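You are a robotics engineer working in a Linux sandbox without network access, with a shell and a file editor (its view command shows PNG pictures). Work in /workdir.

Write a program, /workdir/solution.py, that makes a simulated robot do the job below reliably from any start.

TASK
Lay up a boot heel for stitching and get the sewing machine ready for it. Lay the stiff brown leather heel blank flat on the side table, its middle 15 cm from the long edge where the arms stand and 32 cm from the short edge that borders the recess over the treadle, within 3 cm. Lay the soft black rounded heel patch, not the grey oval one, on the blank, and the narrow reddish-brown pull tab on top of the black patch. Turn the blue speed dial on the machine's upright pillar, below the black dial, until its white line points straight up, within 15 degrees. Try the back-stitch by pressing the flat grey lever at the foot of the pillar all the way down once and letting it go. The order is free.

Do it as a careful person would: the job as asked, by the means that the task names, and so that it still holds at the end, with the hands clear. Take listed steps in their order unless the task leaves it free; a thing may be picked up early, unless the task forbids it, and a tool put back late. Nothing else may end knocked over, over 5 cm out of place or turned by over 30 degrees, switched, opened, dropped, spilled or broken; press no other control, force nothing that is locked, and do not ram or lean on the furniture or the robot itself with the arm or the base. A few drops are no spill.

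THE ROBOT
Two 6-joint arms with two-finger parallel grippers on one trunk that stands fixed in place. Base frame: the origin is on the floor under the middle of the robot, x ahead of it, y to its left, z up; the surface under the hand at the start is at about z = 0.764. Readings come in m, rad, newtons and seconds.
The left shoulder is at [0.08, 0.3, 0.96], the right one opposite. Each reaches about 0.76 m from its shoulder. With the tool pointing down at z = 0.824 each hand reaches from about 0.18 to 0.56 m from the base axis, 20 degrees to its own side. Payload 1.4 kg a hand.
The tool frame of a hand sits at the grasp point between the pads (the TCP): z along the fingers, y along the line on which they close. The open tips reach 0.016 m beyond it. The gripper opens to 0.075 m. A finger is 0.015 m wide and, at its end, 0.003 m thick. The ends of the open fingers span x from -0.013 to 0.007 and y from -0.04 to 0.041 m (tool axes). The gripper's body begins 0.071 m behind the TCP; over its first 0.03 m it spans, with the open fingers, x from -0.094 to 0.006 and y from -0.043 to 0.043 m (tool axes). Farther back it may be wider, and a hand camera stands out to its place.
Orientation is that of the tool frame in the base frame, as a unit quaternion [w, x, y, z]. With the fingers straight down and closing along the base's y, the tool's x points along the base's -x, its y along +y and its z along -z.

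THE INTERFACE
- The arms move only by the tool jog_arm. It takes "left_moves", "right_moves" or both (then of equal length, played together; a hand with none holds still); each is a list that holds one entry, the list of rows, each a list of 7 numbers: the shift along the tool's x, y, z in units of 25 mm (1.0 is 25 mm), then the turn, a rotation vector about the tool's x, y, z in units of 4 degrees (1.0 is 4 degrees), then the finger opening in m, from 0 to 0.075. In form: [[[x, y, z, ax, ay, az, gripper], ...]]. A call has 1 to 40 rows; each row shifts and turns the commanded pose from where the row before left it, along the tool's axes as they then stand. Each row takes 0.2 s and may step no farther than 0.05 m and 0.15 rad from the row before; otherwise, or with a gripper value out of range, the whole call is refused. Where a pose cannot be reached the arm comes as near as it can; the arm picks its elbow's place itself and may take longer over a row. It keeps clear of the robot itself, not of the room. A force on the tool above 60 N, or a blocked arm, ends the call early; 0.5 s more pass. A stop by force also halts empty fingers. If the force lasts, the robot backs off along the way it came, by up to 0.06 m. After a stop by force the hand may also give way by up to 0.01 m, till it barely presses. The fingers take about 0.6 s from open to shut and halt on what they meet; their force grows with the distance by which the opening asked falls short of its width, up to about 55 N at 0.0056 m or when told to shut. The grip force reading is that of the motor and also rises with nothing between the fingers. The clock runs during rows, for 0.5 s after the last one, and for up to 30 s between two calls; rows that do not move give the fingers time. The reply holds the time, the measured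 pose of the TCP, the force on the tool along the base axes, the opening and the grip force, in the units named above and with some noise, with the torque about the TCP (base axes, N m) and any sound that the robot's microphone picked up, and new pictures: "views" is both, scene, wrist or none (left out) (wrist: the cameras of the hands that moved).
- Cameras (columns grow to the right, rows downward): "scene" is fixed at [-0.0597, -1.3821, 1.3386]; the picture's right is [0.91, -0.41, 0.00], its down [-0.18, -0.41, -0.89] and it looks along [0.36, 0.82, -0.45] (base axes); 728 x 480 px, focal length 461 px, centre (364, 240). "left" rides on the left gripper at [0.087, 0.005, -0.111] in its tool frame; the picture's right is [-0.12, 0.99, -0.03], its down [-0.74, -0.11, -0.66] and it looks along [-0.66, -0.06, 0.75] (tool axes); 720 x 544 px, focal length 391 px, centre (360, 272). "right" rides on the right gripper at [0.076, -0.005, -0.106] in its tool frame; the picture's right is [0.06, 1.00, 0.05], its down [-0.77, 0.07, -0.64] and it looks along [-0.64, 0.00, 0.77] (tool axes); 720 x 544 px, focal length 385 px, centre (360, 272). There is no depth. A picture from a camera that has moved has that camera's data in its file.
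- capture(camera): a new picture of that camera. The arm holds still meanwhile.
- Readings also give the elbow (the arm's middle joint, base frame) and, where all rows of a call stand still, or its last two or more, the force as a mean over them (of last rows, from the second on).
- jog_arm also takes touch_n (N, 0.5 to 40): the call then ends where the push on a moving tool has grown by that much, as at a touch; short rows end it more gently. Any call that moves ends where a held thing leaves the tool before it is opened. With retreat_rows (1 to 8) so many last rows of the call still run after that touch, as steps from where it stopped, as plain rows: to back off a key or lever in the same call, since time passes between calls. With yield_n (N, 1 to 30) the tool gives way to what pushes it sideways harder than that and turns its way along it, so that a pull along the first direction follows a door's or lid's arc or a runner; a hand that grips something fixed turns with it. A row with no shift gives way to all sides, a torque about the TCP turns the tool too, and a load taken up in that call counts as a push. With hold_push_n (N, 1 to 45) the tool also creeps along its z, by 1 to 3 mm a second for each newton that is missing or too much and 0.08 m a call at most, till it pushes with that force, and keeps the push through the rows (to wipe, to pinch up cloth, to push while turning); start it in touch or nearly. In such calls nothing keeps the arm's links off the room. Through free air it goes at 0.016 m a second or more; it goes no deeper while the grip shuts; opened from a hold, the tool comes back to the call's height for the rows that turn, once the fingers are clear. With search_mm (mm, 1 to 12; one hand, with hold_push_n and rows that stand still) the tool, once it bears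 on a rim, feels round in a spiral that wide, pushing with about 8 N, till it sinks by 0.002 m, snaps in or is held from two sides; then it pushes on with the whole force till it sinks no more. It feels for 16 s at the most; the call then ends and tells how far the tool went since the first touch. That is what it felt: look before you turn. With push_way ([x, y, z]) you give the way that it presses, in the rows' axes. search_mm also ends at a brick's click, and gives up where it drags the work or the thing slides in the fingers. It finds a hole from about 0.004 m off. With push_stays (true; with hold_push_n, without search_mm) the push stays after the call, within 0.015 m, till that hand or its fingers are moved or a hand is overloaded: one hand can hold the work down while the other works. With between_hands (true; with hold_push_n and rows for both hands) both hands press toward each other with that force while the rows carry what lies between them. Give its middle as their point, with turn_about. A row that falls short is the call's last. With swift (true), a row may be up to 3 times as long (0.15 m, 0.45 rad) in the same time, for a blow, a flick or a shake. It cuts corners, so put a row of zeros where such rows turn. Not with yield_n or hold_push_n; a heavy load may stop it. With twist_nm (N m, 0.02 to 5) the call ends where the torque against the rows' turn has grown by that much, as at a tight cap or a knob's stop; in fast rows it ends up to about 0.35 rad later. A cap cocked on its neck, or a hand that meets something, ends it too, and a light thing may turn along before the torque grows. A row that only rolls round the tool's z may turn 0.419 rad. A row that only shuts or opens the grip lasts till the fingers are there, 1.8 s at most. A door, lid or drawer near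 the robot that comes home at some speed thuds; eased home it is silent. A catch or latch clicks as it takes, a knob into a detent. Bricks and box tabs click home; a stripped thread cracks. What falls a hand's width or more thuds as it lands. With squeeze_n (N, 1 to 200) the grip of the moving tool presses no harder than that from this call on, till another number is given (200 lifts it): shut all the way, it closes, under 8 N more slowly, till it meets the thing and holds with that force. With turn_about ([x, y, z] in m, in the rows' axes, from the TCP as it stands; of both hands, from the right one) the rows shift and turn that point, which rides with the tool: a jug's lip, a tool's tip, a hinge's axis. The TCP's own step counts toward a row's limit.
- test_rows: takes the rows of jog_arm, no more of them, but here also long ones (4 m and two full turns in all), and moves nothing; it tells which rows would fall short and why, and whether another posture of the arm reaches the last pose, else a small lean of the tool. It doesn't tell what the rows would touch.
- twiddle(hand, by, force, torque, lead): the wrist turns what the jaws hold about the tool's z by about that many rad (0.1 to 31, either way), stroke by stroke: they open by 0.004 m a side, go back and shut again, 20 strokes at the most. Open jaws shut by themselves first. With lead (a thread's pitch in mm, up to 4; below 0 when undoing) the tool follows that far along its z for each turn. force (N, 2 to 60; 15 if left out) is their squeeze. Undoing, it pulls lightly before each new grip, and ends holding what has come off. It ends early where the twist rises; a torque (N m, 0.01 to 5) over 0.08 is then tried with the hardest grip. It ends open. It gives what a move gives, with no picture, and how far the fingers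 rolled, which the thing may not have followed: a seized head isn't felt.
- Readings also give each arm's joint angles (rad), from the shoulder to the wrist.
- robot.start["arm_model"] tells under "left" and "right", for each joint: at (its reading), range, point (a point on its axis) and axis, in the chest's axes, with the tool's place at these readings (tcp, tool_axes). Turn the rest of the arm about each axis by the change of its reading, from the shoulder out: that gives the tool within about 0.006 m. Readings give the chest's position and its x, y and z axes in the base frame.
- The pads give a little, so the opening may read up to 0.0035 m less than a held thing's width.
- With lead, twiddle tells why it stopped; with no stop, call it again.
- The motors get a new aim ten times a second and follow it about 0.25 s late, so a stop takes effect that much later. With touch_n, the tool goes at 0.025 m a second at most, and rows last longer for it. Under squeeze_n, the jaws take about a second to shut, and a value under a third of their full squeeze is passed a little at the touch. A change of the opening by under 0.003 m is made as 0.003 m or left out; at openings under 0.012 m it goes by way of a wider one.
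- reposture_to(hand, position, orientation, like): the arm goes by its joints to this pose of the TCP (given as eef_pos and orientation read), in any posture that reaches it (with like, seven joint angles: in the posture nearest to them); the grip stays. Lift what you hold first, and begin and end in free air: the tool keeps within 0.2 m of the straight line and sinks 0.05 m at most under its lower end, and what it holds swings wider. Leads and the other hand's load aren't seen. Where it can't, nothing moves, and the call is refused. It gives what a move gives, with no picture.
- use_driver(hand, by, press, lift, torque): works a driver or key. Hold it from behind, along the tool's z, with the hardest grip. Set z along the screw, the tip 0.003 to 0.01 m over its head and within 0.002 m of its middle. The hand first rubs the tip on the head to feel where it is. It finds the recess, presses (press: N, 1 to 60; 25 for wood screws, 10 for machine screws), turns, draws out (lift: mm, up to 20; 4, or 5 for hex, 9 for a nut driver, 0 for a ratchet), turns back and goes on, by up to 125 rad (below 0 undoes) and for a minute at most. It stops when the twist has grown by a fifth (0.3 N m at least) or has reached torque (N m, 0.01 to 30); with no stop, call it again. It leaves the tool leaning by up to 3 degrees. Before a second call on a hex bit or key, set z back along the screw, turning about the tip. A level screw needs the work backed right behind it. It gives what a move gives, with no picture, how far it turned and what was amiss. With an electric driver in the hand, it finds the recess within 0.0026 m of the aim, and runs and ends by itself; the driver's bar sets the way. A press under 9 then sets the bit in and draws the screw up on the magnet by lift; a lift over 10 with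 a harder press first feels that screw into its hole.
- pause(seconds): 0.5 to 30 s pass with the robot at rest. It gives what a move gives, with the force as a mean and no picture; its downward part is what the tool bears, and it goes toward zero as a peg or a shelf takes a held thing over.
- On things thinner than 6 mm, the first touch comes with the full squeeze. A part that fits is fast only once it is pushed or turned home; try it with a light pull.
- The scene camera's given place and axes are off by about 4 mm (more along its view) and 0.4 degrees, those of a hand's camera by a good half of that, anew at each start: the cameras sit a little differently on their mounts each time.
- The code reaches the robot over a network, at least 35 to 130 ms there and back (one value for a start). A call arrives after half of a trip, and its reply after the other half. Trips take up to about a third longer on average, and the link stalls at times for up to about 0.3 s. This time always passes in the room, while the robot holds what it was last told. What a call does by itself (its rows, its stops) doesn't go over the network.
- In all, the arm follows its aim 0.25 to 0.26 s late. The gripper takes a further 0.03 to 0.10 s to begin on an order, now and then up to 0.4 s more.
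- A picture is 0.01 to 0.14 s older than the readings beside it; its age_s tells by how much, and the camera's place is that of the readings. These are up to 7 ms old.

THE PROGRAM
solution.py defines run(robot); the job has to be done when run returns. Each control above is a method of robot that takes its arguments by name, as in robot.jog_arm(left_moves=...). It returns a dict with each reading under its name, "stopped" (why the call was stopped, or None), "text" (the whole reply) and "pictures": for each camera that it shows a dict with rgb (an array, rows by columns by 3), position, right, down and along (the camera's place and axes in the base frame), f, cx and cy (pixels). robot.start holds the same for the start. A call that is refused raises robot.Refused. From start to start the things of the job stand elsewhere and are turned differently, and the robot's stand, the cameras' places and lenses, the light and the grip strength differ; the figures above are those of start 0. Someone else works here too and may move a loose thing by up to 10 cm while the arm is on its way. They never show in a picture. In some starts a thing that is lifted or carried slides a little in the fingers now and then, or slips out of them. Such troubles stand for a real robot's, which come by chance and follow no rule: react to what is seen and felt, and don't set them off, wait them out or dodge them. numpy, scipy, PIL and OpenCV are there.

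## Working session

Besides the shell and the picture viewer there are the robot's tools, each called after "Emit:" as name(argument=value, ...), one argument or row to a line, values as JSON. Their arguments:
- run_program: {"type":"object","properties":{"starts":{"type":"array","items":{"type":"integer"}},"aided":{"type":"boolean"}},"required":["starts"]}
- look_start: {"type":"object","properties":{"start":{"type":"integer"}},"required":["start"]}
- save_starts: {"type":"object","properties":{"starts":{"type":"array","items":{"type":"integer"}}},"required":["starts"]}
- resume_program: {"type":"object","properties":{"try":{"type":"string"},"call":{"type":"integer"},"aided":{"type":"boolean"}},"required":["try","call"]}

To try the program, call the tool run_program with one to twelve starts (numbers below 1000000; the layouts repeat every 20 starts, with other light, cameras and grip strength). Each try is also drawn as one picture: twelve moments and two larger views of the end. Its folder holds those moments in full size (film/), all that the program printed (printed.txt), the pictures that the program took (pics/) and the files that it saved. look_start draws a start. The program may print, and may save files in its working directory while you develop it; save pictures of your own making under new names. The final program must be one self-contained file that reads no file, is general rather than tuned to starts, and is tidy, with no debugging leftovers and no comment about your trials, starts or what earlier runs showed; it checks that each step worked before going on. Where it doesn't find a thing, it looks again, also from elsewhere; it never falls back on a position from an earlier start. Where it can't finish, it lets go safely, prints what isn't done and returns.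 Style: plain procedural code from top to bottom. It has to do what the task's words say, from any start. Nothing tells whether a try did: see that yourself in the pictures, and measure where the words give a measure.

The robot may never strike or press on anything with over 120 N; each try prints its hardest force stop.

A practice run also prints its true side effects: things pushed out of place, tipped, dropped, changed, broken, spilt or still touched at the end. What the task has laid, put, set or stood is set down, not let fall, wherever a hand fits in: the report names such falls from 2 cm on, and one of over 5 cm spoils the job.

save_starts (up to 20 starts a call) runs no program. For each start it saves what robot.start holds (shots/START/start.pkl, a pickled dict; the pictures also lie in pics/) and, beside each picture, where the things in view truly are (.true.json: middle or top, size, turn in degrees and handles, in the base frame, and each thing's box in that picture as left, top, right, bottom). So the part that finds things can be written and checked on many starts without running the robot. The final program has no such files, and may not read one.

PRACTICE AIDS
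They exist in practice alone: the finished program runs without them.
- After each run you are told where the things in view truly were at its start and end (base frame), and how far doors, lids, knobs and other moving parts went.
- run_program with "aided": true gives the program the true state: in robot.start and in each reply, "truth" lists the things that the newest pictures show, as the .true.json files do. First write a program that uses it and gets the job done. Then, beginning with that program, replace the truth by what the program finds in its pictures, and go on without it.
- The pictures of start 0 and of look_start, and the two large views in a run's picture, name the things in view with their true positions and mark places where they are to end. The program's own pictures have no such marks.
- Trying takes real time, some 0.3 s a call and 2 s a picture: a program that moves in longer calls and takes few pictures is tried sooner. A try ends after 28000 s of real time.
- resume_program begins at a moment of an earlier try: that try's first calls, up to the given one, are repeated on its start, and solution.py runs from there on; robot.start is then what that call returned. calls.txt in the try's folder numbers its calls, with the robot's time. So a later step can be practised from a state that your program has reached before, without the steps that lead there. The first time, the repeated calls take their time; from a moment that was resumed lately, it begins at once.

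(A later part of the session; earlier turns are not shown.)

```bash
cd /workdir && cat src/00_head.py src/02_const.py src/05_dbg.py src/10_arm.py; cat dev/stick1.py; cat dev/build.py
```

```text
"""Lay up a boot heel (blank, patch, pull tab), set the speed dial and try the back-stitch lever.

Lengths are in m and angles in rad unless a name says otherwise.
"""
import cv2
import numpy as np
from scipy import ndimage
from scipy.optimize import least_squares
from scipy.spatial.transform import Rotation

# The robot.
JOINTS = [0, 1, 3, 4, 5, 6]                                   # the third of the seven readings is a dummy
STIFFNESS = np.array([80.0, 80.0, 80.0, 10.0, 10.0, 10.0])    # N m / rad
FRICTION_LAG = np.radians([0.2, 0.62, 0.37, 0.32, 0.32, 0.3])  # how far a joint stops short of its command
ZERO_SPREAD = np.radians([0.3, 0.3, 0.3, 2.2, 2.0, 2.2])      # how far a joint's zero may be off
MOST_LEAD = 0.19                                              # a command much farther from the tool counts as a block
WIDE = 0.075                                                  # full finger opening
FINGERTIP = np.array([0.0037, 0.0397, 0.016])                 # an open finger's end, in the tool frame
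CAMERA = np.array([0.085, 0.0, -0.108])                       # about where a hand's camera is, in the tool frame
TIP_DROP = 0.0175                                             # the TCP's height over what the tips stand on
MOUNT_FRONT, MOUNT_UNDERSIDE, MOUNT_TOP = 0.165, 0.79, 0.856  # the plate that carries the arms
UP = np.array([0.0, 0.0, 1.0])

# The pieces, from the bottom of the stack up: outline in mm about the middle, the share of it that a picture must
# show, the finger openings around it and to grip it, the gap while it is held, and how high it is carried and let go.
# The soft pieces are pinched up by their edges; the fingers stay a little apart so as not to crease them.
BLANK, PATCH, TAB = "heel blank", "black patch", "pull tab"
PIECES = {
    BLANK: {"outline": [(-48, -32.5), (48, -32.5), (55, -29), (57.5, -22), (48, 18), (39, 28), (28, 32.5),
                        (-28, 32.5), (-39, 28), (-48, 18), (-57.5, -22), (-55, -29), (-48, -32.5)],
            "colour": "brown", "least fit": 0.45,
            "opening": WIDE, "grip": 0.0, "held": (0.058, 0.069), "lift": 0.016, "lay": 0.001},
    PATCH: {"outline": [(-50, 0), (-48, -16), (-43.5, -29.5), (-20, -31), (12, -28), (43, -21.5), (49, -9), (49, 9),
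                        (43, 21.5), (12, 28), (-20, 31), (-43.5, 29.5), (-48, 16), (-50, 0)],
            "colour": "black", "least fit": 0.47,
            "opening": WIDE, "grip": 0.0065, "held": (0.007, 0.025), "lift": 0.017, "lay": 0.009},
    TAB: {"outline": [(-65, 0), (-62, -13.5), (62, -13.5), (65, 0), (62, 13.5), (-62, 13.5), (-65, 0)],
          "colour": "brown", "least fit": 0.58,
          "opening": 0.045, "grip": 0.0065, "held": (0.007, 0.025), "lift": 0.027, "lay": 0.011},
}

# The work place. The table frame has its origin at the side table's corner by the recess, x away from the arms.
GOAL = (0.15, -0.32)
TABLE_HEIGHT = 0.76                                           # a first guess, to be measured
RECESS_DEPTH = 0.27
TABLE_EDGES = [(270, 120), (270, 0), (0, 0), (0, -300)]       # back of the recess, short edge, long edge, in mm
DIAL_SHAPE = [(0.0, 0.012), (0.012, 0.0125)]                  # depth behind the dial's face, and radius there
LEVER_FROM_DIAL = np.array([-0.045, 0.128, -0.091])           # where on the machine to look for the lever's free end
LEVER_TRAVEL = 0.034
LEVER_PUSHES = [0, 1.5, 3, 5, 8, 12, 16, 20, 24, 28, 31, 34, 37, 40, 43]  # N
LEVER_WAY = np.array([0.15, 0.0, -1.0])                       # a slight slant along the fingers spares the soft wrist

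# Tool poses to look from: x, y, z, then yaw, lean and roll in degrees.
TABLE_VIEWS = [(0.37, -0.23, 0.90, -25, 25, -20), (0.38, -0.06, 0.92, -20, 30, 10), (0.41, -0.16, 1.01, 0, 10, -5),
               (0.28, -0.09, 0.99, 0, 0, 0), (0.33, -0.12, 0.97, 90, 0, 0), (0.38, -0.19, 0.88, 90, 28, -24),
               (0.40, -0.21, 1.00, 95, -10, 10), (0.44, -0.36, 0.96, 75, 25, 0),
               (0.43, -0.38, 0.91, 95, 10, 30)]                                            # right hand, base frame
VIEW_SHIFTS = np.array([(0.0, 0.0, 0.0), (-0.04, 0.02, 0.01), (0.0, -0.05, 0.01)])         # for further rounds
PIECE_VIEWS = [(0.12, 0.04, 0.25, -5, 30, 15), (0.11, -0.19, 0.23, -30, 20, 10), (0.11, -0.18, 0.14, 0, 35, 0),
               (0.22, -0.12, 0.12, -40, 35, 25)]                                           # left hand, table frame
PILLAR_VIEWS = [(0.31, 0.0, 0.175, 0, 70, 0), (0.30, 0.04, 0.19, 0, 70, 0),
                (0.30, -0.04, 0.19, 0, 70, 0), (0.24, 0.0, 0.19, 0, 45, 0)]                # left hand, table frame
import pickle, time
np.set_printoptions(precision=4, suppress=True, linewidth=200)
LOG = []
OUT = []
TRUE = {}
def say(*a):
    OUT.append(' '.join(str(x) for x in a)); open('out.txt', 'a').write(OUT[-1] + '\n')
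def note(arm, r, tag=''):
    for t in r.get('truth') or []: TRUE[t['name']] = t
    r2 = dict(r); r2['pictures'] = {c: dict(p, rgb=cv2.imencode('.png', p['rgb'])[1]) for c, p in r.get('pictures', {}).items()}
    LOG.append((tag, arm and arm['name'], r2, arm and np.r_[arm['offset'], arm['mount shift']]))
    pickle.dump(LOG[-1], open('log.pkl', 'ab'))
    extra = [l for l in r['text'].split('\n') if l and not l.startswith(('time', 'left_', 'right_', 'chest', 'pictures', 'taken')) and 'joints allow' not in l and 'stops so far' not in l]
    if extra or r.get('stopped'): say('   !!', len(LOG) - 1, *extra)
def truth(name):
    return next(t for n, t in TRUE.items() if name in n)
def tell(name):
    try: t = truth(name)
    except StopIteration: return
    say('   true', name, *[f'{k}={t[k]}' for k in ('centre', 'yaw', 'tilt', 'now', 'top_z', 'lies_open') if k in t])
def against(name, spot):
    try: t = truth({'heel blank': 'blank', 'black patch': 'black heel'}.get(name, name))
    except StopIteration: return ''
    return f"err {((spot['xy'] - t['centre'][:2]) * 1000).round(1)} {t.get('yaw', '')}"
def show(tag, arm, p=None, R=None):
    P, Q = tool(arm); r = arm['reply']; h = arm['name']
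    say(f"#{len(LOG) - 1} {tag} p={P}", '' if p is None else f"dp={((P - p) * 1000).round(1)}", '' if R is None else f"dr={np.degrees(rotvec(R.T @ Q)).round(1)}",
        f"F={np.round(r.get(h + '_mean force', r[h + '_force']), 1)} gap={r[h + '_finger_gap']} gf={r[h + '_grip_force']}")
ARM={'left': {'at': [-0.00489, 0.46338, 0.0, 1.62647, 1.04336, 1.56486, -0.00541], 'range': [[-2.58309, 3.01942], [-1.53589, 2.05949], [0.0, 0.0], [0.03491, 3.05433], [-1.53589, 1.53589], [0.03491, 3.10669], [-2.05949, 2.05949]], 'point': [[0.06, 0.3, -0.0409], [0.08, 0.3001, 0.0], [0.08, 0.3001, 0.0], [0.198, 0.3006, 0.2362], [0.4405, 0.3018, 0.1667], [0.4806, 0.302, 0.0931], [0.4414, 0.3016, 0.0574]], 'axis': [[0.0, 0.0, -1.0], [-0.0048, 1.0, 0.0], [0.0, 0.0, 0.0], [-0.0048, 1.0, 0.0], [-0.0048, 1.0, 0.0], [1.0, 0.0048, 0.0085], [-0.0085, 0.006, 0.9999]], 'slides': [False, False, False, False, False, False, False], 'tcp': [0.3985, 0.3009, -0.0739], 'tool_axes': [[-1.0, 0.0005, -0.0085], [0.0006, 1.0, -0.006], [0.0085, -0.006, -0.9999]]}, 'right': {'at': [-0.00367, 0.46722, 0.0, 1.62822, 1.04179, 1.5783, -0.00279], 'range': [[-2.58309, 3.01942], [-1.53589, 2.05949], [0.0, 0.0], [0.03491, 3.05433], [-1.53589, 1.53589], [0.03491, 3.10669], [-2.05949, 2.05949]], 'point': [[0.06, -0.3, -0.0409], [0.08, -0.3, 0.0], [0.08, -0.3, 0.0], [0.1989, -0.3005, 0.2357], [0.441, -0.3014, 0.1649], [0.4808, -0.3016, 0.0911], [0.4415, -0.3017, 0.0556]], 'axis': [[0.0, 0.0, 1.0], [0.0037, 1.0, 0.0], [0.0, 0.0, 0.0], [0.0037, 1.0, 0.0], [0.0037, 1.0, 0.0], [-1.0, 0.0037, -0.0044], [0.0044, -0.0075, -1.0]], 'slides': [False, False, False, False, False, False, False], 'tcp': [0.3981, -0.3026, -0.0755], 'tool_axes': [[-1.0, 0.001, -0.0044], [0.001, 1.0, -0.0075], [0.0044, -0.0075, -1.0]]}}


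class Trouble(Exception):
    """A step that could not be carried out."""


# ---------------------------------------------------------------- kinematics

def turn(vector):
    return cv2.Rodrigues(np.asarray(vector, float))[0]


def rotvec(matrix):
    return Rotation.from_matrix(matrix).as_rotvec()


def aim(yaw, lean):
    """Tool axes with the fingers down, facing along yaw, the tips swung forward by lean."""
    return turn(UP * yaw) @ turn([0.0, np.pi - lean, 0.0])


def make_arm(robot, name):
    start = robot.start
    start.setdefault('arm_model', ARM)  #DBG
    model = start["arm_model"][name]
    chest = np.array(start["chest position"])
    low, high = np.array(model["range"])[JOINTS].T
    low[2] = 0.55  # keeps the elbow from stretching straight
    joints = np.array(start[name + "_joint angles"])[JOINTS]
    return {"robot": robot, "name": name, "low": low + 0.05, "high": high - 0.05,
            "at": np.array(model["at"])[JOINTS], "axis": np.array(model["axis"])[JOINTS],
            "point": np.array(model["point"])[JOINTS] + chest, "tcp": np.array(model["tcp"]) + chest,
            "axes": Rotation.from_matrix(np.array(model["tool_axes"]).T).as_matrix(),
            "offset": np.zeros(6), "shift": np.zeros(3), "mount shift": np.zeros(3),
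            "joints": joints, "command": joints, "opening": WIDE, "reply": start, "sounds": 0, "stopped": False}


def chain(arm, angles):
    """Tool place, tool axes and Jacobian at these joint angles."""
    axes, shift, lines, points = np.eye(3), np.zeros(3), [], []
    for axis, point, angle in zip(arm["axis"], arm["point"], angles - arm["at"]):
        lines.append(axes @ axis)
        points.append(axes @ point + shift)
        step = turn(axis * angle)
        shift = shift + axes @ (point - step @ point)
        axes = axes @ step
    place = axes @ arm["tcp"] + shift
    return place, axes @ arm["axes"], np.hstack([np.cross(lines, place - points), lines]).T


def set_zero_errors(arm, offset):
    """The joints' zeros are off by this much, while the tool's place reads true in the rest pose."""
    arm["offset"] = offset
    arm["shift"] = arm["tcp"] - chain(arm, arm["at"] + offset)[0]


def actual(arm, joints):
    """Tool place, tool axes and Jacobian at these readings, with the zero errors taken out."""
    place, axes, jacobian = chain(arm, joints + arm["offset"])
    return place + arm["shift"], axes, jacobian


def tool(arm):
    return actual(arm, arm["joints"])[:2]


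def solve(arm, place, axes, seed=None):
    """Joint readings that put the tool at a pose, or None if it is out of reach."""
    joints = arm["at"] if seed is None else seed
    weight = np.array([1, 1, 1, 0.2, 0.2, 0.2])
    for _ in range(40):
        now, now_axes, jacobian = actual(arm, joints)
        error = weight * np.r_[place - now, rotvec(axes @ now_axes.T)]
        if np.linalg.norm(error) < 3e-5:
            return joints
        jacobian = jacobian * weight[:, None]
        step = jacobian.T @ np.linalg.solve(jacobian @ jacobian.T + 3e-5 * np.eye(6), error)
        moved = np.clip(joints + step / max(1.0, abs(step).max() / 0.4), arm["low"], arm["high"])
        if abs(moved - joints).max() < 1e-5:
            break
        joints = moved
    return None


# ---------------------------------------------------------------- moving

def take_reply(arm, reply):
    arm["reply"] = reply
    arm["joints"] = np.array(reply[arm["name"] + "_joint angles"])[JOINTS]
    arm["sounds"] += bool(reply.get("heard"))
    note(arm, reply)  #DBG


def send(arm, commands, slow=1, rest=0, **options):
    """Play joint commands in at least `slow` jog rows each, then `rest` rows that stand still."""
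    rows, reached = [], []
    for command in commands:
        before = reached[-1] if reached else arm["command"]
        (p0, r0, _), (p1, r1, _) = chain(arm, before), chain(arm, command)
        parts = int(max(np.linalg.norm(p1 - p0) / 0.04, np.linalg.norm(rotvec(r0.T @ r1)) / 0.13)) + slow
        for part in np.linspace(before, command, parts + 1)[1:]:
            p1, r1, _ = chain(arm, part)
            row = np.r_[r0.T @ (p1 - p0) / 0.025, np.degrees(rotvec(r0.T @ r1)) / 4, arm["opening"]]
            rows.append(row.tolist())
            reached.append(part)
            p0, r0 = p1, r1
    reached += [reached[-1] if reached else arm["command"]] * rest
    rows += [[0.0] * 6 + [float(arm["opening"])]] * rest
    for first in range(0, len(rows), 40):
        moves = {arm["name"] + "_moves": [rows[first:first + 40]]}
        reply = arm["robot"].jog_arm(**moves, **options)
        take_reply(arm, reply)
        if reply["stopped"] or "out of reach" in reply["text"]:
            arm["command"], arm["stopped"] = arm["joints"], True
            raise Trouble(f"the {arm['name']} arm stopped: {reply['stopped'] or 'out of reach'}")
        arm["command"] = reached[first:first + 40][-1]


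def follow(arm, path, push=(0.0, 0.0, 0.0), slow=1):
    """Run along joint readings. The commands lead by the friction lag and by the joints' give under a push (N)."""
    commands, before, lead = [], arm["joints"], np.zeros(6)
    for joints in path:
        lead = np.clip(lead + (joints - before) / 0.001, -1, 1)
        commands.append(joints + lead * FRICTION_LAG + push @ actual(arm, joints)[2][:3] / STIFFNESS)
        before = joints
    before = arm['joints']  #DBG
    send(arm, commands, slow)
    if slow == 1: pickle.dump((lead, arm['joints'] - arm['command'], arm['joints'], arm['name'], path[-1] - before, len(path), arm['reply'][arm['name'] + '_force'], tool(arm)[0]), open('lag.pkl', 'ab'))  #DBG


def eased(count):
    """Shares of a way in about `count` even steps, with shorter ones to start and to stop."""
    shares = np.cumsum([0.1, 0.5] + [1.0] * max(count - 1, 0) + [0.5, 0.15])
    return shares / shares[-1]


def straight(arm, place, axes, step):
    """Joint readings along the straight way to a pose, or None where that leaves the reach."""
    now, now_axes = tool(arm)
    swing = rotvec(now_axes.T @ axes)
    count = int(max(np.linalg.norm(place - now) / step, np.linalg.norm(swing) / min(0.12, 12 * step))) + 1
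    path = [arm["joints"]]
    for share in eased(count):
        path.append(solve(arm, now + share * (place - now), now_axes @ turn(share * swing), path[-1]))
        if path[-1] is None:
            return None
    return path[1:]


def move(arm, place, axes, step=0.03):
    """Go to a pose, straight if that can be done, else by the joints."""
    path = straight(arm, place, axes, step)
    if path is None:
        goal = solve(arm, place, axes)
        if goal is None:
            raise Trouble(f"the {arm['name']} hand cannot reach {np.round(place, 2)}")
        swing = goal - arm["joints"]
        path = arm["joints"] + eased(int(abs(swing).max() / (3 * step)) + 1)[:, None] * swing
        say('   by joints')  #DBG
    follow(arm, path)
    if step < 0.02: show('move', arm, place, axes)  #DBG


def sink(arm, xy, axes, push, floor):
    """Lower the tool over a spot in small steps, keeping up a push (N), until it sinks no farther."""
    level = np.inf
    while level - tool(arm)[0][2] > 0.001:
        level = tool(arm)[0][2]
        joints = solve(arm, np.r_[xy, level - 0.004], axes, arm["joints"])
        if level < floor or joints is None:
            raise Trouble("the fingertips met nothing on the way down")
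        follow(arm, [joints], push, slow=3)
    if push[2] == -4: show(f'sink 4', arm, np.r_[xy, level], axes)  #DBG


def fingers(arm, opening):
    """Set the finger opening, with a moderate squeeze, and return the gap that results."""
    arm["opening"] = opening
    send(arm, [], rest=3, squeeze_n=20)
    return gap(arm)


def gap(arm):
    return arm["reply"][arm["name"] + "_finger_gap"]


def fits(arm, place, axes):
    """Whether a pose is well within reach and keeps the camera off the mounting plate."""
    lens = place + axes @ CAMERA
    if np.hypot(max(lens[0] - MOUNT_FRONT, 0), max(lens[2] - MOUNT_TOP, 0)) < 0.04:
        return False
    outward = place - arm["point"][1]
    return solve(arm, place + 0.006 * outward / np.linalg.norm(outward), axes) is not None


def resync(arm):
    """A stop of either arm changes the commanded poses of both. In free air, set them to known ones again."""
    for each in (arm["other"], arm) if arm["stopped"] else ():
        joints = each["joints"]
        place, axes, _ = chain(each, joints)
        take_reply(each, each["robot"].reposture_to(
            hand=each["name"], position=place.tolist(), like=np.insert(joints, 2, 0).tolist(),
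            orientation=np.roll(Rotation.from_matrix(axes).as_quat(), 1).tolist()))
        each["command"], each["stopped"] = joints, False
        show('resync', each, *actual(each, joints)[:2])  #DBG


def back_off(arm):
    """Let go and draw back into free air."""
    fingers(arm, WIDE)
    place, axes = tool(arm)
    for away in (-0.06 * axes[:, 2], 0.06 * UP, 0.03 * UP):
        if fits(arm, place + away, axes):
            move(arm, place + away, axes, 0.01)
            break
    resync(arm)


def park(arm):
    place = np.array([0.33, 0.42 if arm["name"] == "left" else -0.42, 0.95])
    if np.linalg.norm(tool(arm)[0] - place) > 0.02:
        move(arm, place, aim(0, 0))
import numpy as np
def run(robot):
    def tell(tag, r):
        t = [t for t in robot.capture(camera='right')['truth'] if 'blank' in t['name']]
        print(tag, r['right_eef_pos'], r['right_force'], 'gap', r['right_finger_gap'], r['right_grip_force'], [(x['centre'], x.get('yaw'), x.get('tilt')) for x in t], r['stopped'])
    def jog(tag, rows):
        tell(tag, robot.jog_arm(right_moves=[rows]))
    tell('start', robot.start)
    jog('open', [[0]*6+[0.075]]*3)
    jog('lift', [[0,0,-0.2,0,0,0,0.075]]*6)
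    jog('wait', [[0]*6+[0.075]]*15)
    jog('down', [[0,0,0.2,0,0,0,0.075]]*6)
    jog('press', [[0,0,0.2,0,0,0,0.075]]*3)
    jog('lift', [[0,0,-0.2,0,0,0,0.075]]*9)
    jog('down', [[0,0,0.2,0,0,0,0.075]]*7)
import sys,re,dis,builtins
final=len(sys.argv)>1 and sys.argv[1]=='final'
parts=['00_head','02_const']+([] if final else ['05_dbg'])+['10_arm','20_see','22_find','24_machine','30_job']
s=''.join(open(f'/workdir/src/{p}.py').read() for p in parts)
if final: s=''.join(l for l in s.splitlines(True) if not l.rstrip().endswith('#DBG'))
else: s+=''.join(open(f).read() for f in sys.argv[1:])
code=compile(s,'solution.py','exec')
g={};exec(code,g)
used=set()
def walk(c):
    for i in dis.get_instructions(c):
        if i.opname in('LOAD_GLOBAL','LOAD_NAME'):
            used.add(i.argval)
            if i.argval not in g and not hasattr(builtins,i.argval): print('UNDEFINED',i.argval,'in',c.co_name)
    for k in c.co_consts:
        if hasattr(k,'co_code'): walk(k)
walk(code)
if final: print('unused:',[k for k in g if k not in used and not k.startswith('__') and k!='run'], 'long lines:',[i+1 for i,l in enumerate(s.splitlines()) if len(l)>120])
open('/workdir/solution.py','w').write(s);print(len(s.splitlines()),'lines')
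```

```bash
cd /workdir && cat src/20_see.py src/22_find.py
```

```text
# ---------------------------------------------------------------- pictures

def make_view(arm, picture):
    """A picture with the table's white scaled to 1, and the readings it was taken at."""
    rgb = cv2.GaussianBlur(np.asarray(picture["rgb"], np.float32), (0, 0), 1.0) + 1
    light = rgb.mean(2)
    rgb /= rgb[light >= np.percentile(light, 75)].mean(0)
    axes = Rotation.from_matrix(np.stack([picture[key] for key in ("right", "down", "along")], 1)).as_matrix()
    place, tool_axes, _ = chain(arm, arm["joints"])
    return {"arm": arm, "joints": arm["joints"], "rgb": rgb, "f": picture["f"],
            "centre": np.array([picture["cx"], picture["cy"]]) - 0.5,
            "mount": tool_axes.T @ (picture["position"] - place), "mount axes": tool_axes.T @ axes}


def look(arm):
    reply = arm["robot"].capture(camera=arm["name"])
    note(arm, dict(arm['reply'], pictures=reply['pictures'], truth=reply.get('truth'), text=''), 'look')  #DBG
    return make_view(arm, reply["pictures"][arm["name"]])


def survey(arm, poses, origin, yaw=0.0):
    """Yield a picture from each pose that is in reach; the poses are given in a frame with this origin and yaw."""
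    for pose in poses:
        swing, lean, roll = np.radians(pose[3:])
        place, axes = origin + turn(UP * yaw) @ pose[:3], aim(yaw + swing, lean) @ turn([roll, 0, 0])
        if solve(arm, place, axes) is not None:
            move(arm, place, axes)
            yield look(arm)
        else: say('   view out of reach', pose)  #DBG


def camera(view):
    """Place and axes of the camera, with the arm's known errors taken out."""
    arm = view["arm"]
    place, axes, _ = actual(arm, view["joints"])
    return place + axes @ (view["mount"] + arm["mount shift"]), axes @ view["mount axes"]


def rays(view, pixels):
    """The camera's place and the directions in which it sees these pixels."""
    place, axes = camera(view)
    return place, np.c_[(pixels - view["centre"]) / view["f"], np.ones(len(pixels))] @ axes.T


def on_level(view, pixels, height):
    """x and y where these pixels meet a level plane."""
    place, ways = rays(view, pixels)
    return place[:2] + ways[:, :2] * (height - place[2]) / np.minimum(ways[:, 2:], -0.05)


def project(view, points):
    place, axes = camera(view)
    seen = (points - place) @ axes
    return seen[..., :2] / np.maximum(seen[..., 2:], 1e-4) * view["f"] + view["centre"]


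def sample(view, image, points):
    """An image's values at a grid of points in the room; NaN outside the picture and behind the open hand."""
    image = np.float32(np.where(view["arm"]["hand mask"], np.nan, image))
    return cv2.remap(image, np.float32(project(view, points)), None, cv2.INTER_LINEAR, borderValue=np.nan)


# ---------------------------------------------------------------- calibrating the arms

def dark_outlines(view):
    """Sub-pixel outlines of the dark, convex shapes that are wholly surrounded by something light."""
    blue = view["rgb"][..., 2]
    ground = ndimage.grey_closing(blue, size=(180, 180))
    outlines = []
    for line in cv2.findContours(np.uint8(blue < 0.65 * ground), cv2.RETR_LIST, cv2.CHAIN_APPROX_NONE)[0]:
        area, line = -cv2.contourArea(line, oriented=True), line[:, 0]
        inside = line.min() > 1 and (line.max(0) < np.array(blue.shape[::-1]) - 2).all()
        if not inside or area < max(500, 0.92 * cv2.contourArea(cv2.convexHull(line))):
            continue
        line = ndimage.gaussian_filter1d(line.astype(float), 2, axis=0, mode="wrap")
        across = (np.roll(line, -2, 0) - np.roll(line, 2, 0)) @ [[0, 1], [-1, 0]]
        across /= np.linalg.norm(across, axis=1, keepdims=True)
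        steps = np.linspace(-4, 4, 33)
        profile = ndimage.map_coordinates(blue, (line + steps[:, None, None] * across).T[::-1], order=1)
        rise = np.maximum(np.gradient(profile, axis=1), 1e-4) ** 2
        shift = ndimage.gaussian_filter1d(rise @ steps / rise.sum(1), 2, mode="wrap")
        outlines.append((line + shift[:, None] * across)[::2])
    return outlines


def find_fingers(arm, views):
    """Mask what never turns light in the arm's pictures, and correct the camera's place by the fingertips."""
    labels = ndimage.label(np.max([view["rgb"].mean(2) for view in views], 0) < 0.6)[0]
    hand = labels == 1 + np.argmax(np.bincount(labels.ravel())[1:])
    arm["hand mask"] = cv2.dilate(np.maximum.accumulate(np.uint8(hand)), np.ones((9, 9))) > 0
    view = views[0]
    mount = np.mean([view["mount"] for view in views], 0)
    pixels = np.argwhere(hand)[:, ::-1]
    ways = np.c_[(pixels - view["centre"]) / view["f"], np.ones(len(pixels))] @ view["mount axes"].T
    points = mount + ways * (FINGERTIP[2] - mount[2]) / np.maximum(ways[:, 2:], 0.01)
    tips = []
    for side in (-1, 1):
        near = points[np.linalg.norm(points - FINGERTIP * [1, side, 1], axis=1) < 0.015]
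        if len(near):
            tips.append(near[near[:, 0] > near[:, 0].max() - 0.002].mean(0))
    if len(tips) == 2 and abs(tips[1][0] - tips[0][0]) < 0.0015:
        scale = 2 * FINGERTIP[1] / (tips[1][1] - tips[0][1])
        arm["mount shift"] = FINGERTIP * [1, 0, 1] + (mount - np.mean(tips, 0)) * scale - mount


def flat_shapes(views, height):
    """Outlines of piece-sized things on the table, grouped by the thing they belong to."""
    groups = []
    for view in views:
        for line in dark_outlines(view):
            middle, sides, _ = cv2.minAreaRect(np.float32(on_level(view, line, height)))
            red, _, blue = view["rgb"][tuple(np.int32(line.mean(0))[::-1])]
            if not (0.07 < max(sides) < 0.17 and min(sides) < 0.1 and 0.4 < blue / red < 1.2
                    and middle[0] < 0.65 and -0.62 < middle[1] < 0.25):
                continue
            kind = (blue / red < 0.75, min(sides) < 0.33 * max(sides))
            group = next((group for group in groups if group["kind"] == kind
                          and np.linalg.norm(group["middle"] - middle) < 0.07), None)
            if group is None:
                groups.append({"kind": kind, "middle": np.array(middle), "seen": [(view, line)]})
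            else:
                group["seen"].append((view, line))
    return [group["seen"] for group in groups if len(group["seen"]) > 1]


def disagreement(seen, height):
    """For each sighting of one thing, by how many mm its outline differs from the others' all round."""
    angles = np.linspace(0, 2 * np.pi, 24, endpoint=False)
    extents = np.array([(on_level(view, line, height + 0.002) @ [np.cos(angles), np.sin(angles)]).max(0)
                        for view, line in seen])
    return (extents - extents.mean(0)) * 1000


def calibrate(arm, views, height):
    """Set the joints' zero errors so that all pictures agree on the flat pieces.

    Returns the table's height, or None if the pictures show too little.
    """
    spread = np.r_[ZERO_SPREAD, 0.01]

    def misfit(guess):
        set_zero_errors(arm, (guess * spread)[:-1])
        level = height + guess[-1] * spread[-1]
        return np.concatenate([guess] + [0.2 * disagreement(seen, level).ravel() for seen in groups])

    guess, level = np.zeros(len(spread)), height
    groups = flat_shapes(views, height)
    while sum(len(seen) - 1 for seen in groups) >= 8:
        guess = least_squares(misfit, guess, max_nfev=6).x
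        misfit(guess)
        level = height + guess[-1] * spread[-1]
        worst, group, index = max((np.sqrt(np.mean(row ** 2)), group, index) for group, seen in enumerate(groups)
                                  for index, row in enumerate(disagreement(seen, level)))
        say('calibrate', [len(seen) for seen in groups], 'worst %.1f' % worst, np.degrees(guess * spread)[:-1].round(1), 'z %.4f' % level)  #DBG
        if worst < 4:
            return level
        del groups[group][index]
        groups = [seen for seen in groups if len(seen) > 1]
    return None


# ---------------------------------------------------------------- finding the pieces and the table's corner

def likeness(rgb, colour):
    """How much each pixel looks like a colour, from 0 to 1."""
    red, green, blue = cv2.split(rgb)
    light, redness = rgb.mean(2), (red - blue) / (red + blue)
    if colour == "brown":
        return np.clip((redness - 0.06) / 0.12, 0, 1) * np.clip((green / red - 0.45) / 0.1, 0, 1)
    grey = np.clip((0.16 - abs(redness)) / 0.08, 0, 1)
    return grey * np.clip((0.55 - light if colour == "black" else light - 0.3) / 0.2, 0, 1)


def trace(corners, count=80):
    """Even points along a counter-clockwise line through corners given in mm, with the outward normals."""
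    corners = np.array(corners) / 1000
    lengths = np.r_[0, np.cumsum(np.linalg.norm(np.diff(corners, axis=0), axis=1))]
    marks = np.stack([np.interp(np.linspace(0, lengths[-1], count + 1), lengths, values) for values in corners.T], 1)
    ahead = np.diff(marks, axis=0)
    return marks[:-1] + ahead / 2, ahead @ [[0, -1], [1, 0]] / np.linalg.norm(ahead, axis=1, keepdims=True)


def spin(points, yaw):
    return np.asarray(points) @ turn(UP * yaw)[:2, :2].T


def at_height(xy, height):
    return np.insert(xy, 2, height, axis=-1)


def on_table(table, xy):
    """Whether there is table top at these places."""
    x, y = np.moveaxis(spin(xy - table["corner"][:2], -table["yaw"]), -1, 0)
    return (x > 0) & ((y < 0) | (x > RECESS_DEPTH))


def plan_view(views, table, colour, grid):
    """A colour's likeness on a grid of places on the table, averaged over pictures; NaN where none shows it."""
    points = at_height(grid, table["height"] + 0.003)
    total = weights = 0
    for view in views:
        place = camera(view)[0]
        values = sample(view, likeness(view["rgb"], colour), points)
        share = (MOUNT_UNDERSIDE - table["height"]) / (place[2] - table["height"])
        known = np.isfinite(values) & (grid[..., 0] + share * (place[0] - grid[..., 0]) > MOUNT_FRONT)
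        weight = known / np.sum((points - place) ** 2, -1) ** 2
        total, weights = total + weight * np.nan_to_num(values), weights + weight
    if "corner" in table:
        weights = weights * on_table(table, grid)
    return total / np.where(weights > 0, weights, np.nan)


def search(views, table, colour, corners, degrees, middle, reach, overlying=()):
    """Where, within reach of middle, an outline best fits a colour's edges: the share that fits, xy and yaw.

    Where it runs under one of the overlying outlines, it counts as fitting in part.
    """
    cell = 0.002
    line, normals = trace(corners)
    half = int(np.linalg.norm(line, axis=1).max() / cell) + 1
    counts = np.int32(np.broadcast_to(reach, 2) / cell) + half
    grid = middle + cell * np.dstack(np.meshgrid(*[np.arange(-count, count + 1) for count in counts]))
    hidden = np.zeros(grid.shape[:2], np.float32)
    for outline in overlying:
        cv2.fillPoly(hidden, [np.int32(np.round((outline - grid[0, 0]) / cell))], 1)
    plan = cv2.GaussianBlur(np.maximum(plan_view(views, table, colour, grid), hidden), (5, 5), 1.5)
    hidden = cv2.dilate(hidden, np.ones((3, 3)))
    edges = [np.float32(np.nan_to_num(slope)) * -3.8 for slope in np.gradient(plan)[::-1]]  # a sharp edge gives 1
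    layers = [edge * (1 - hidden) for edge in edges] + [0.4 * hidden]
    best = (0.0, np.array(middle), 0.0)
    for yaw in np.radians(degrees):
        cells = tuple(np.int32(np.round(spin(line, yaw) / cell) + half).T[::-1])
        fit = 0
        for layer, part in zip(layers, [*spin(normals, yaw).T, 1]):
            kernel = np.zeros((2 * half + 1, 2 * half + 1), np.float32)
            np.add.at(kernel, cells, part / len(line))
            fit = fit + cv2.filter2D(layer, -1, kernel)[half:-half, half:-half]
        if fit.max() > best[0]:
            best = (fit.max(), grid[half:-half, half:-half].reshape(-1, 2)[fit.argmax()], yaw)
    return best


def refine(view, piece, xy, yaw, level):
    """Fit a piece's outline closely to one picture. Its apparent size tells the level of its top."""
    line, normals = trace(piece["outline"])
    steps = np.linspace(-0.006, 0.006, 49)
    points = at_height(xy + spin(line[:, None] + steps[:, None] * normals[:, None], yaw), level)
    drops = np.maximum(-np.gradient(sample(view, likeness(view["rgb"], piece["colour"]), points), axis=1), 0)
    clear = drops.sum(1) > 0.7
    line, normals, drops = line[clear], normals[clear], drops[clear] ** 2
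    offsets = drops @ steps / drops.sum(1)
    effects = np.c_[normals, np.sum(spin(line, np.pi / 2) * normals, 1), np.sum(line * normals, 1)]
    spread = np.array([0.003, 0.003, 0.05, 0.02])  # shift along and across, turn, growth
    change = spread * least_squares(lambda x: np.r_[(effects @ (x * spread) - offsets) / 0.0007, x],
                                    np.zeros(4), bounds=(-2.5, 2.5), loss="soft_l1").x
    place = camera(view)[0]
    middle = place + (np.r_[xy + spin(change[:2], yaw), level] - place) / (1 + change[3])
    return middle[:2], yaw + change[2], middle[2]


def locate(views, table, spots, name, middle=(0.42, -0.13), reach=(0.25, 0.37), least=None):
    """A piece's xy, yaw, level and outline, or None if these pictures don't show it."""
    piece, level = PIECES[name], table["height"] + 0.003
    overlying = [spot["outline"] for other, spot in spots.items()
                 if other != name and not spot["stale"] and not (name in spots and covers(spots, name, other))]
    fit, xy, yaw = search(views, table, piece["colour"], piece["outline"], range(0, 360, 4), middle, reach, overlying)
    if fit < (least or piece["least fit"]):
        say('   not found', name, 'fit %.2f' % fit, xy, '%.0f' % np.degrees(yaw))  #DBG
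        return None
    if len(views) == 1:
        xy, yaw, level = refine(views[0], piece, xy, yaw, level)
    say('   found', name, 'fit %.2f' % fit, xy, '%.0f' % np.degrees(half_turn(yaw)), 'level %.1f' % (1000 * (level - table['height'])), against(name, {'xy': xy}))  #DBG
    outline = xy + spin(piece["outline"], yaw) / 1000
    return {"xy": xy, "yaw": half_turn(yaw), "level": level, "outline": outline, "stale": False}


def half_turn(yaw):
    """The same line's direction, between -90 and 90 degrees."""
    return (yaw + np.pi / 2) % np.pi - np.pi / 2
```

```bash
cd /workdir && ls runs | tail -8 && sed -n 60,100p runs/024_start508/calls.txt | cut -c1-220 && cat > dev/stick2.py <<'EOF'
import numpy as np
def run(robot):
    def tell(tag, r):
        t = [t for t in robot.capture(camera='right')['truth'] if 'blank' in t['name']]
        print(tag, r['right_eef_pos'], r['right_force'], 'gap', r['right_finger_gap'], r['right_grip_force'], [(x['centre'], x.get('yaw'), x.get('tilt')) for x in t], r['stopped'])
    def jog(tag, rows, **k):
        tell(tag, robot.jog_arm(right_moves=[rows], **k))
    W=0.075
    tell('start', robot.start)
    jog('open', [[0]*6+[W]]*3, squeeze_n=20)
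    jog('lift', [[0,0,-0.2,0,0,0,W]]*6)
    jog('down', [[0,0,0.2,0,0,0,W]]*8)
    jog('side+', [[0,0.2,0,0,0,0,W]]*4)
    jog('side-', [[0,-0.2,0,0,0,0,W]]*8)
    jog('side+', [[0,0.2,0,0,0,0,W]]*4)
    jog('lift', [[0,0,-0.2,0,0,0,W]]*8)
    jog('down', [[0,0,0.2,0,0,0,W]]*8)
    jog('grip', [[0]*6+[0]]*3, squeeze_n=20)
    jog('open', [[0]*6+[W]]*3, squeeze_n=20)
    jog('lift', [[0,0,-0.2,0,0,0,W]]*8)
    jog('down', [[0,0,0.2,0,0,0,W]]*5)
EOF
cp dev/stick2.py solution.py
```

```text
023_start505
023_start506
024_start508
024_start513
024_start514
024_start516
024_start517
025_start508
60 106.3 s jog_arm
61 109.5 s jog_arm
62 115.7 s jog_arm
63 115.8 s capture
64 117.8 s jog_arm
65 120.0 s jog_arm
66 121.1 s jog_arm
67 123.3 s jog_arm
68 125.4 s jog_arm
69 130.5 s jog_arm
70 132.5 s jog_arm
71 133.8 s jog_arm
72 135.9 s jog_arm
73 137.1 s jog_arm
74 138.6 s jog_arm
75 138.7 s capture
76 142.7 s jog_arm
77 142.7 s capture
78 144.5 s jog_arm
79 146.7 s jog_arm
80 147.9 s jog_arm
81 149.0 s jog_arm
82 151.0 s jog_arm
83 153.0 s jog_arm
84 156.2 s jog_arm
85 158.1 s jog_arm
86 159.3 s jog_arm
87 161.3 s jog_arm
88 162.4 s jog_arm
89 164.0 s jog_arm
90 164.0 s capture
91 168.5 s jog_arm
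92 168.5 s capture
93 170.6 s jog_arm
94 172.7 s jog_arm
95 173.9 s jog_arm
96 179.9 s jog_arm
97 181.8 s jog_arm
98 186.4 s jog_arm
99 186.5 s capture
100 188.5 s jog_arm
```

Emit:
resume_program(
  try="024_start508",
  call=70,
  aided=true,
)

```text
start 508: the program ran to its end; ended at 155 s after 25 calls; force stops 0; side effects: heel counter is still touched; heel counter does not stay where it was left; picture: runs/026_start508/film.png
truly, at the start (base frame, m): speed dial middle [0.628, 0.073, 0.929], turned to 55.0 degrees (shut -60.0, open 60.0); reverse lever middle [0.599, 0.132, 0.831], turned to -0.0 degrees (shut 0.0, open 14.0); flat heel counter blank middle [0.309, 0.034, 0.756], turned -5.0 degrees; front of the side table top [0.261, -0.613, 0.754], turned -95.0 degrees; black heel patch middle [0.512, -0.093, 0.755], its own corners [[0.471, -0.059, 0.755], [0.466, -0.119, 0.755], [0.553, -0.118, 0.755], [0.557, -0.075, 0.755]], 100% lying open; brown pull tab middle [0.504, -0.303, 0.755], its own corners [[0.443, -0.284, 0.755], [0.44, -0.311, 0.755], [0.565, -0.322, 0.755], [0.567, -0.295, 0.755]], 100% lying open; winder spindle middle [0.649, -0.25, 0.816], turned to 0.0 degrees (shut 0.0, open 360.0); grey toe patch middle [0.247, -0.492, 0.755], its own corners [[0.204, -0.458, 0.755], [0.204, -0.525, 0.755], [0.289, -0.514, 0.755], [0.289, -0.469, 0.755]], 100% lying open; green winder key middle [0.642, -0.189, 0.813], slid to -0.0 (shut 0.0, open 0.002); boot buckle middle [0.627, -0.495, 0.816], turned -59.0 degrees; red bobbin middle [0.64, -0.127, 0.763], turned -76.0 degrees; hook cover middle [0.702, 0.42, 0.919], turned to -0.0 degrees (shut 0.0, open 120.0); stitch length dial middle [0.63, 0.103, 1.014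], turned to 0.0 degrees (shut -60.0, open 60.0); grey bobbin middle [0.631, -0.09, 0.763], turned -76.0 degrees; roller foot middle [0.696, 0.474, 0.95], turned to -0.0 degrees (shut 0.0, open 360.0); boot buckle middle [0.71, -0.453, 0.82], turned -75.0 degrees
truly, at the end (base frame, m): speed dial middle [0.628, 0.073, 0.929], turned to -0.9 degrees (shut -60.0, open 60.0); reverse lever middle [0.599, 0.132, 0.831], turned to -0.0 degrees (shut 0.0, open 14.0); flat heel counter blank middle [0.327, -0.22, 0.764], turned -12.0 degrees; front of the side table top [0.261, -0.613, 0.754], turned -95.0 degrees; black heel patch middle [0.512, -0.093, 0.755], its own corners [[0.471, -0.059, 0.755], [0.466, -0.119, 0.755], [0.553, -0.118, 0.755], [0.557, -0.075, 0.755]], 100% lying open; brown pull tab middle [0.504, -0.303, 0.755], its own corners [[0.443, -0.284, 0.755], [0.44, -0.311, 0.755], [0.565, -0.322, 0.755], [0.567, -0.295, 0.755]], 100% lying open; grey toe patch middle [0.247, -0.492, 0.755], its own corners [[0.204, -0.458, 0.755], [0.204, -0.525, 0.755], [0.289, -0.514, 0.755], [0.289, -0.469, 0.755]], 100% lying open; red bobbin middle [0.64, -0.127, 0.763], turned -76.0 degrees; grey bobbin middle [0.631, -0.09, 0.763], turned -76.0 degrees; black bobbin middle [0.621, -0.054, 0.763], turned -76.0 degrees; red bobbin dish middle [0.651, -0.085, 0.761], turned -76.0 degrees; roller foot middle [0.696, 0.474, 0.95], turned to -0.0 degrees (shut 0.0, open 360.0); white bobbin middle [0.681, -0.117, 0.763], turned -76.0 degrees; hook cover middle [0.702, 0.42, 0.919], turned to -0.0 degrees (shut 0.0, open 120.0); empty bobbin middle [0.672, -0.08, 0.763], turned -76.0 degrees; presser bar middle [0.7, 0.468, 0.98], slid to -0.0 (shut 0.0, open 0.012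)
truly, parts that move: speed dial turns from -60 (shut) to 60 (open) degrees: 55 at the start, -0.9 to 55 on the way, -0.9 at the end; reverse lever turns from 0 (shut) to 14 (open) degrees: -0 at the start, -0 to -0 on the way, -0 at the end; winder spindle turns from 0 (shut) to 360 (open) degrees: 0 at the start, 0 to 0 on the way, 0 at the end; green winder key slides from 0 (shut) to 2 (open) mm: -0 at the start, -0 to -0 on the way, -0 at the end; hook cover turns from 0 (shut) to 120 (open) degrees: -0 at the start, -0 to -0 on the way, -0 at the end; stitch length dial turns from -60 (shut) to 60 (open) degrees: 0 at the start, 0 to 0 on the way, 0 at the end; roller foot turns from 0 (shut) to 360 (open) degrees: -0 at the start, -0 to -0 on the way, -0 at the end; presser bar slides from 0 (shut) to 12 (open) mm: -0 at the start, -0 to -0 on the way, -0 at the end
start [0.3197, -0.2127, 0.7738] [-1.0, 0.0, 0.7] gap 0.0642 16.7 [([0.32, -0.214, 0.759], -4.0, 1)] None
open [0.3206, -0.2124, 0.7734] [-0.1, 0.3, 1.8] gap 0.075 0.0 [([0.323, -0.219, 0.76], -7.0, 3)] None
lift [0.3185, -0.2141, 0.7958] [1.9, 1.0, -3.0] gap 0.075 0.1 [([0.32, -0.22, 0.781], -7.0, 2)] None
down [0.3204, -0.212, 0.7706] [-2.4, -1.7, 8.1] gap 0.075 0.0 [([0.322, -0.22, 0.757], -8.0, 1)] None
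side+ [0.3202, -0.209, 0.7719] [-1.6, -8.5, 8.1] gap 0.0743 0.1 [([0.323, -0.219, 0.758], -8.0, 3)] None
side- [0.3218, -0.2165, 0.772] [2.9, 5.4, 9.6] gap 0.0745 0.2 [([0.323, -0.22, 0.758], -9.0, 2)] None
side+ [0.3204, -0.2126, 0.771] [-2.7, -0.9, 7.8] gap 0.075 0.1 [([0.323, -0.22, 0.756], -9.0, 0)] None
lift [0.3192, -0.2135, 0.7966] [0.2, -0.1, -3.6] gap 0.075 0.1 [([0.322, -0.22, 0.779], -10.0, 3)] None
down [0.3212, -0.2114, 0.7711] [1.6, -1.4, 5.8] gap 0.075 0.1 [([0.325, -0.219, 0.756], -11.0, 0)] None
grip [0.321, -0.2126, 0.7706] [2.4, -1.1, 4.6] gap 0.0649 16.3 [([0.324, -0.215, 0.756], -8.0, 0)] None
open [0.32, -0.2131, 0.7714] [-1.1, 0.3, -0.1] gap 0.075 0.0 [([0.325, -0.22, 0.756], -10.0, 0)] None
lift [0.3194, -0.2144, 0.7959] [-0.9, 0.1, -3.5] gap 0.075 0.1 [([0.324, -0.221, 0.78], -11.0, 2)] None
down [0.3218, -0.2126, 0.7801] [0.8, -0.5, 1.4] gap 0.075 0.1 [([0.327, -0.22, 0.764], -12.0, 1)] None
```

```bash
cd /workdir && cat > dev/stick3.py <<'EOF'
import numpy as np
def run(robot):
    def tell(tag, r):
        t = [t for t in robot.capture(camera='right')['truth'] if 'blank' in t['name']]
        print(tag, r['right_eef_pos'], r['right_orientation'], r['right_force'], 'gap', r['right_finger_gap'], [(x['centre'], x.get('yaw'), x.get('tilt')) for x in t], r['stopped'])
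    def jog(tag, rows, **k):
        tell(tag, robot.jog_arm(right_moves=[rows], **k))
    W=0.075
    jog('open', [[0]*6+[W]]*3, squeeze_n=20)
    jog('lean+', [[0,0,0,0,-0.5,0,W]]*8, turn_about=[0,0,0.016])
    jog('lift', [[0,0,-0.2,0,0,0,W]]*7)
    jog('lean0', [[0,0,0,0,0.5,0,W]]*8, turn_about=[0,0,0.016])
    jog('lift', [[0,0,-0.2,0,0,0,W]]*2)
EOF
cp dev/stick3.py solution.py
```

```text
(no output)
```

Emit:
resume_program(
  try="024_start508",
  call=70,
  aided=true,
)

```text
start 508: the program ran to its end; ended at 141 s after 10 calls; force stops 0; side effects: none; picture: runs/027_start508/film.png
truly, at the start (base frame, m): speed dial middle [0.628, 0.073, 0.929], turned to 55.0 degrees (shut -60.0, open 60.0); reverse lever middle [0.599, 0.132, 0.831], turned to -0.0 degrees (shut 0.0, open 14.0); flat heel counter blank middle [0.309, 0.034, 0.756], turned -5.0 degrees; front of the side table top [0.261, -0.613, 0.754], turned -95.0 degrees; black heel patch middle [0.512, -0.093, 0.755], its own corners [[0.471, -0.059, 0.755], [0.466, -0.119, 0.755], [0.553, -0.118, 0.755], [0.557, -0.075, 0.755]], 100% lying open; brown pull tab middle [0.504, -0.303, 0.755], its own corners [[0.443, -0.284, 0.755], [0.44, -0.311, 0.755], [0.565, -0.322, 0.755], [0.567, -0.295, 0.755]], 100% lying open; winder spindle middle [0.649, -0.25, 0.816], turned to 0.0 degrees (shut 0.0, open 360.0); grey toe patch middle [0.247, -0.492, 0.755], its own corners [[0.204, -0.458, 0.755], [0.204, -0.525, 0.755], [0.289, -0.514, 0.755], [0.289, -0.469, 0.755]], 100% lying open; green winder key middle [0.642, -0.189, 0.813], slid to -0.0 (shut 0.0, open 0.002); boot buckle middle [0.627, -0.495, 0.816], turned -59.0 degrees; red bobbin middle [0.64, -0.127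, 0.763], turned -76.0 degrees; hook cover middle [0.702, 0.42, 0.919], turned to -0.0 degrees (shut 0.0, open 120.0); stitch length dial middle [0.63, 0.103, 1.014], turned to 0.0 degrees (shut -60.0, open 60.0); grey bobbin middle [0.631, -0.09, 0.763], turned -76.0 degrees; roller foot middle [0.696, 0.474, 0.95], turned to -0.0 degrees (shut 0.0, open 360.0); boot buckle middle [0.71, -0.453, 0.82], turned -75.0 degrees
truly, at the end (base frame, m): speed dial middle [0.628, 0.073, 0.929], turned to -0.9 degrees (shut -60.0, open 60.0); reverse lever middle [0.599, 0.132, 0.831], turned to -0.0 degrees (shut 0.0, open 14.0); flat heel counter blank middle [0.32, -0.22, 0.756], turned -9.0 degrees; front of the side table top [0.261, -0.613, 0.754], turned -95.0 degrees; black heel patch middle [0.512, -0.093, 0.755], its own corners [[0.471, -0.059, 0.755], [0.466, -0.119, 0.755], [0.553, -0.118, 0.755], [0.557, -0.075, 0.755]], 100% lying open; brown pull tab middle [0.504, -0.303, 0.755], its own corners [[0.443, -0.284, 0.755], [0.44, -0.311, 0.755], [0.565, -0.322, 0.755], [0.567, -0.295, 0.755]], 100% lying open; grey toe patch middle [0.247, -0.492, 0.755], its own corners [[0.204, -0.458, 0.755], [0.204, -0.525, 0.755], [0.289, -0.514, 0.755], [0.289, -0.469, 0.755]], 100% lying open; red bobbin middle [0.64, -0.127, 0.763], turned -76.0 degrees; grey bobbin middle [0.631, -0.09, 0.763], turned -76.0 degrees; black bobbin middle [0.621, -0.054, 0.763], turned -76.0 degrees; red bobbin dish middle [0.651, -0.085, 0.761], turned -76.0 degrees; roller foot middle [0.696, 0.474, 0.95], turned to -0.0 degrees (shut 0.0, open 360.0); hook cover middle [0.702, 0.42, 0.919], turned to -0.0 degrees (shut 0.0, open 120.0); presser bar middle [0.7, 0.468, 0.98], slid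 to -0.0 (shut 0.0, open 0.012); white bobbin middle [0.681, -0.117, 0.763], turned -76.0 degrees; empty bobbin middle [0.672, -0.08, 0.763], turned -76.0 degrees
truly, parts that move: speed dial turns from -60 (shut) to 60 (open) degrees: 55 at the start, -0.9 to 55 on the way, -0.9 at the end; reverse lever turns from 0 (shut) to 14 (open) degrees: -0 at the start, -0 to -0 on the way, -0 at the end; winder spindle turns from 0 (shut) to 360 (open) degrees: 0 at the start, 0 to 0 on the way, 0 at the end; green winder key slides from 0 (shut) to 2 (open) mm: -0 at the start, -0 to -0 on the way, -0 at the end; hook cover turns from 0 (shut) to 120 (open) degrees: -0 at the start, -0 to -0 on the way, -0 at the end; stitch length dial turns from -60 (shut) to 60 (open) degrees: 0 at the start, 0 to 0 on the way, 0 at the end; roller foot turns from 0 (shut) to 360 (open) degrees: -0 at the start, -0 to -0 on the way, -0 at the end; presser bar slides from 0 (shut) to 12 (open) mm: -0 at the start, -0 to -0 on the way, -0 at the end
open [0.3206, -0.2126, 0.7731] [-0.079, 0.045, 0.996, 0.017] [0.3, 0.4, 1.7] gap 0.075 [([0.323, -0.219, 0.76], -7.0, 3)] None
lean+ [0.314, -0.212, 0.7705] [0.052, 0.044, 0.998, 0.012] [3.1, 0.6, -0.1] gap 0.075 [([0.32, -0.22, 0.756], -9.0, 0)] None
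lift [0.3049, -0.2137, 0.8022] [0.047, 0.044, 0.998, 0.011] [0.1, -0.7, -1.7] gap 0.075 [([0.32, -0.22, 0.756], -9.0, 0)] None
lean0 [0.3131, -0.2134, 0.8068] [-0.08, 0.045, 0.996, 0.017] [-5.0, -0.4, 0.6] gap 0.075 [([0.32, -0.22, 0.756], -9.0, 0)] None
lift [0.3131, -0.2139, 0.8124] [-0.087, 0.045, 0.995, 0.015] [-1.0, 1.0, -2.0] gap 0.075 [([0.32, -0.22, 0.756], -9.0, 0)] None
```

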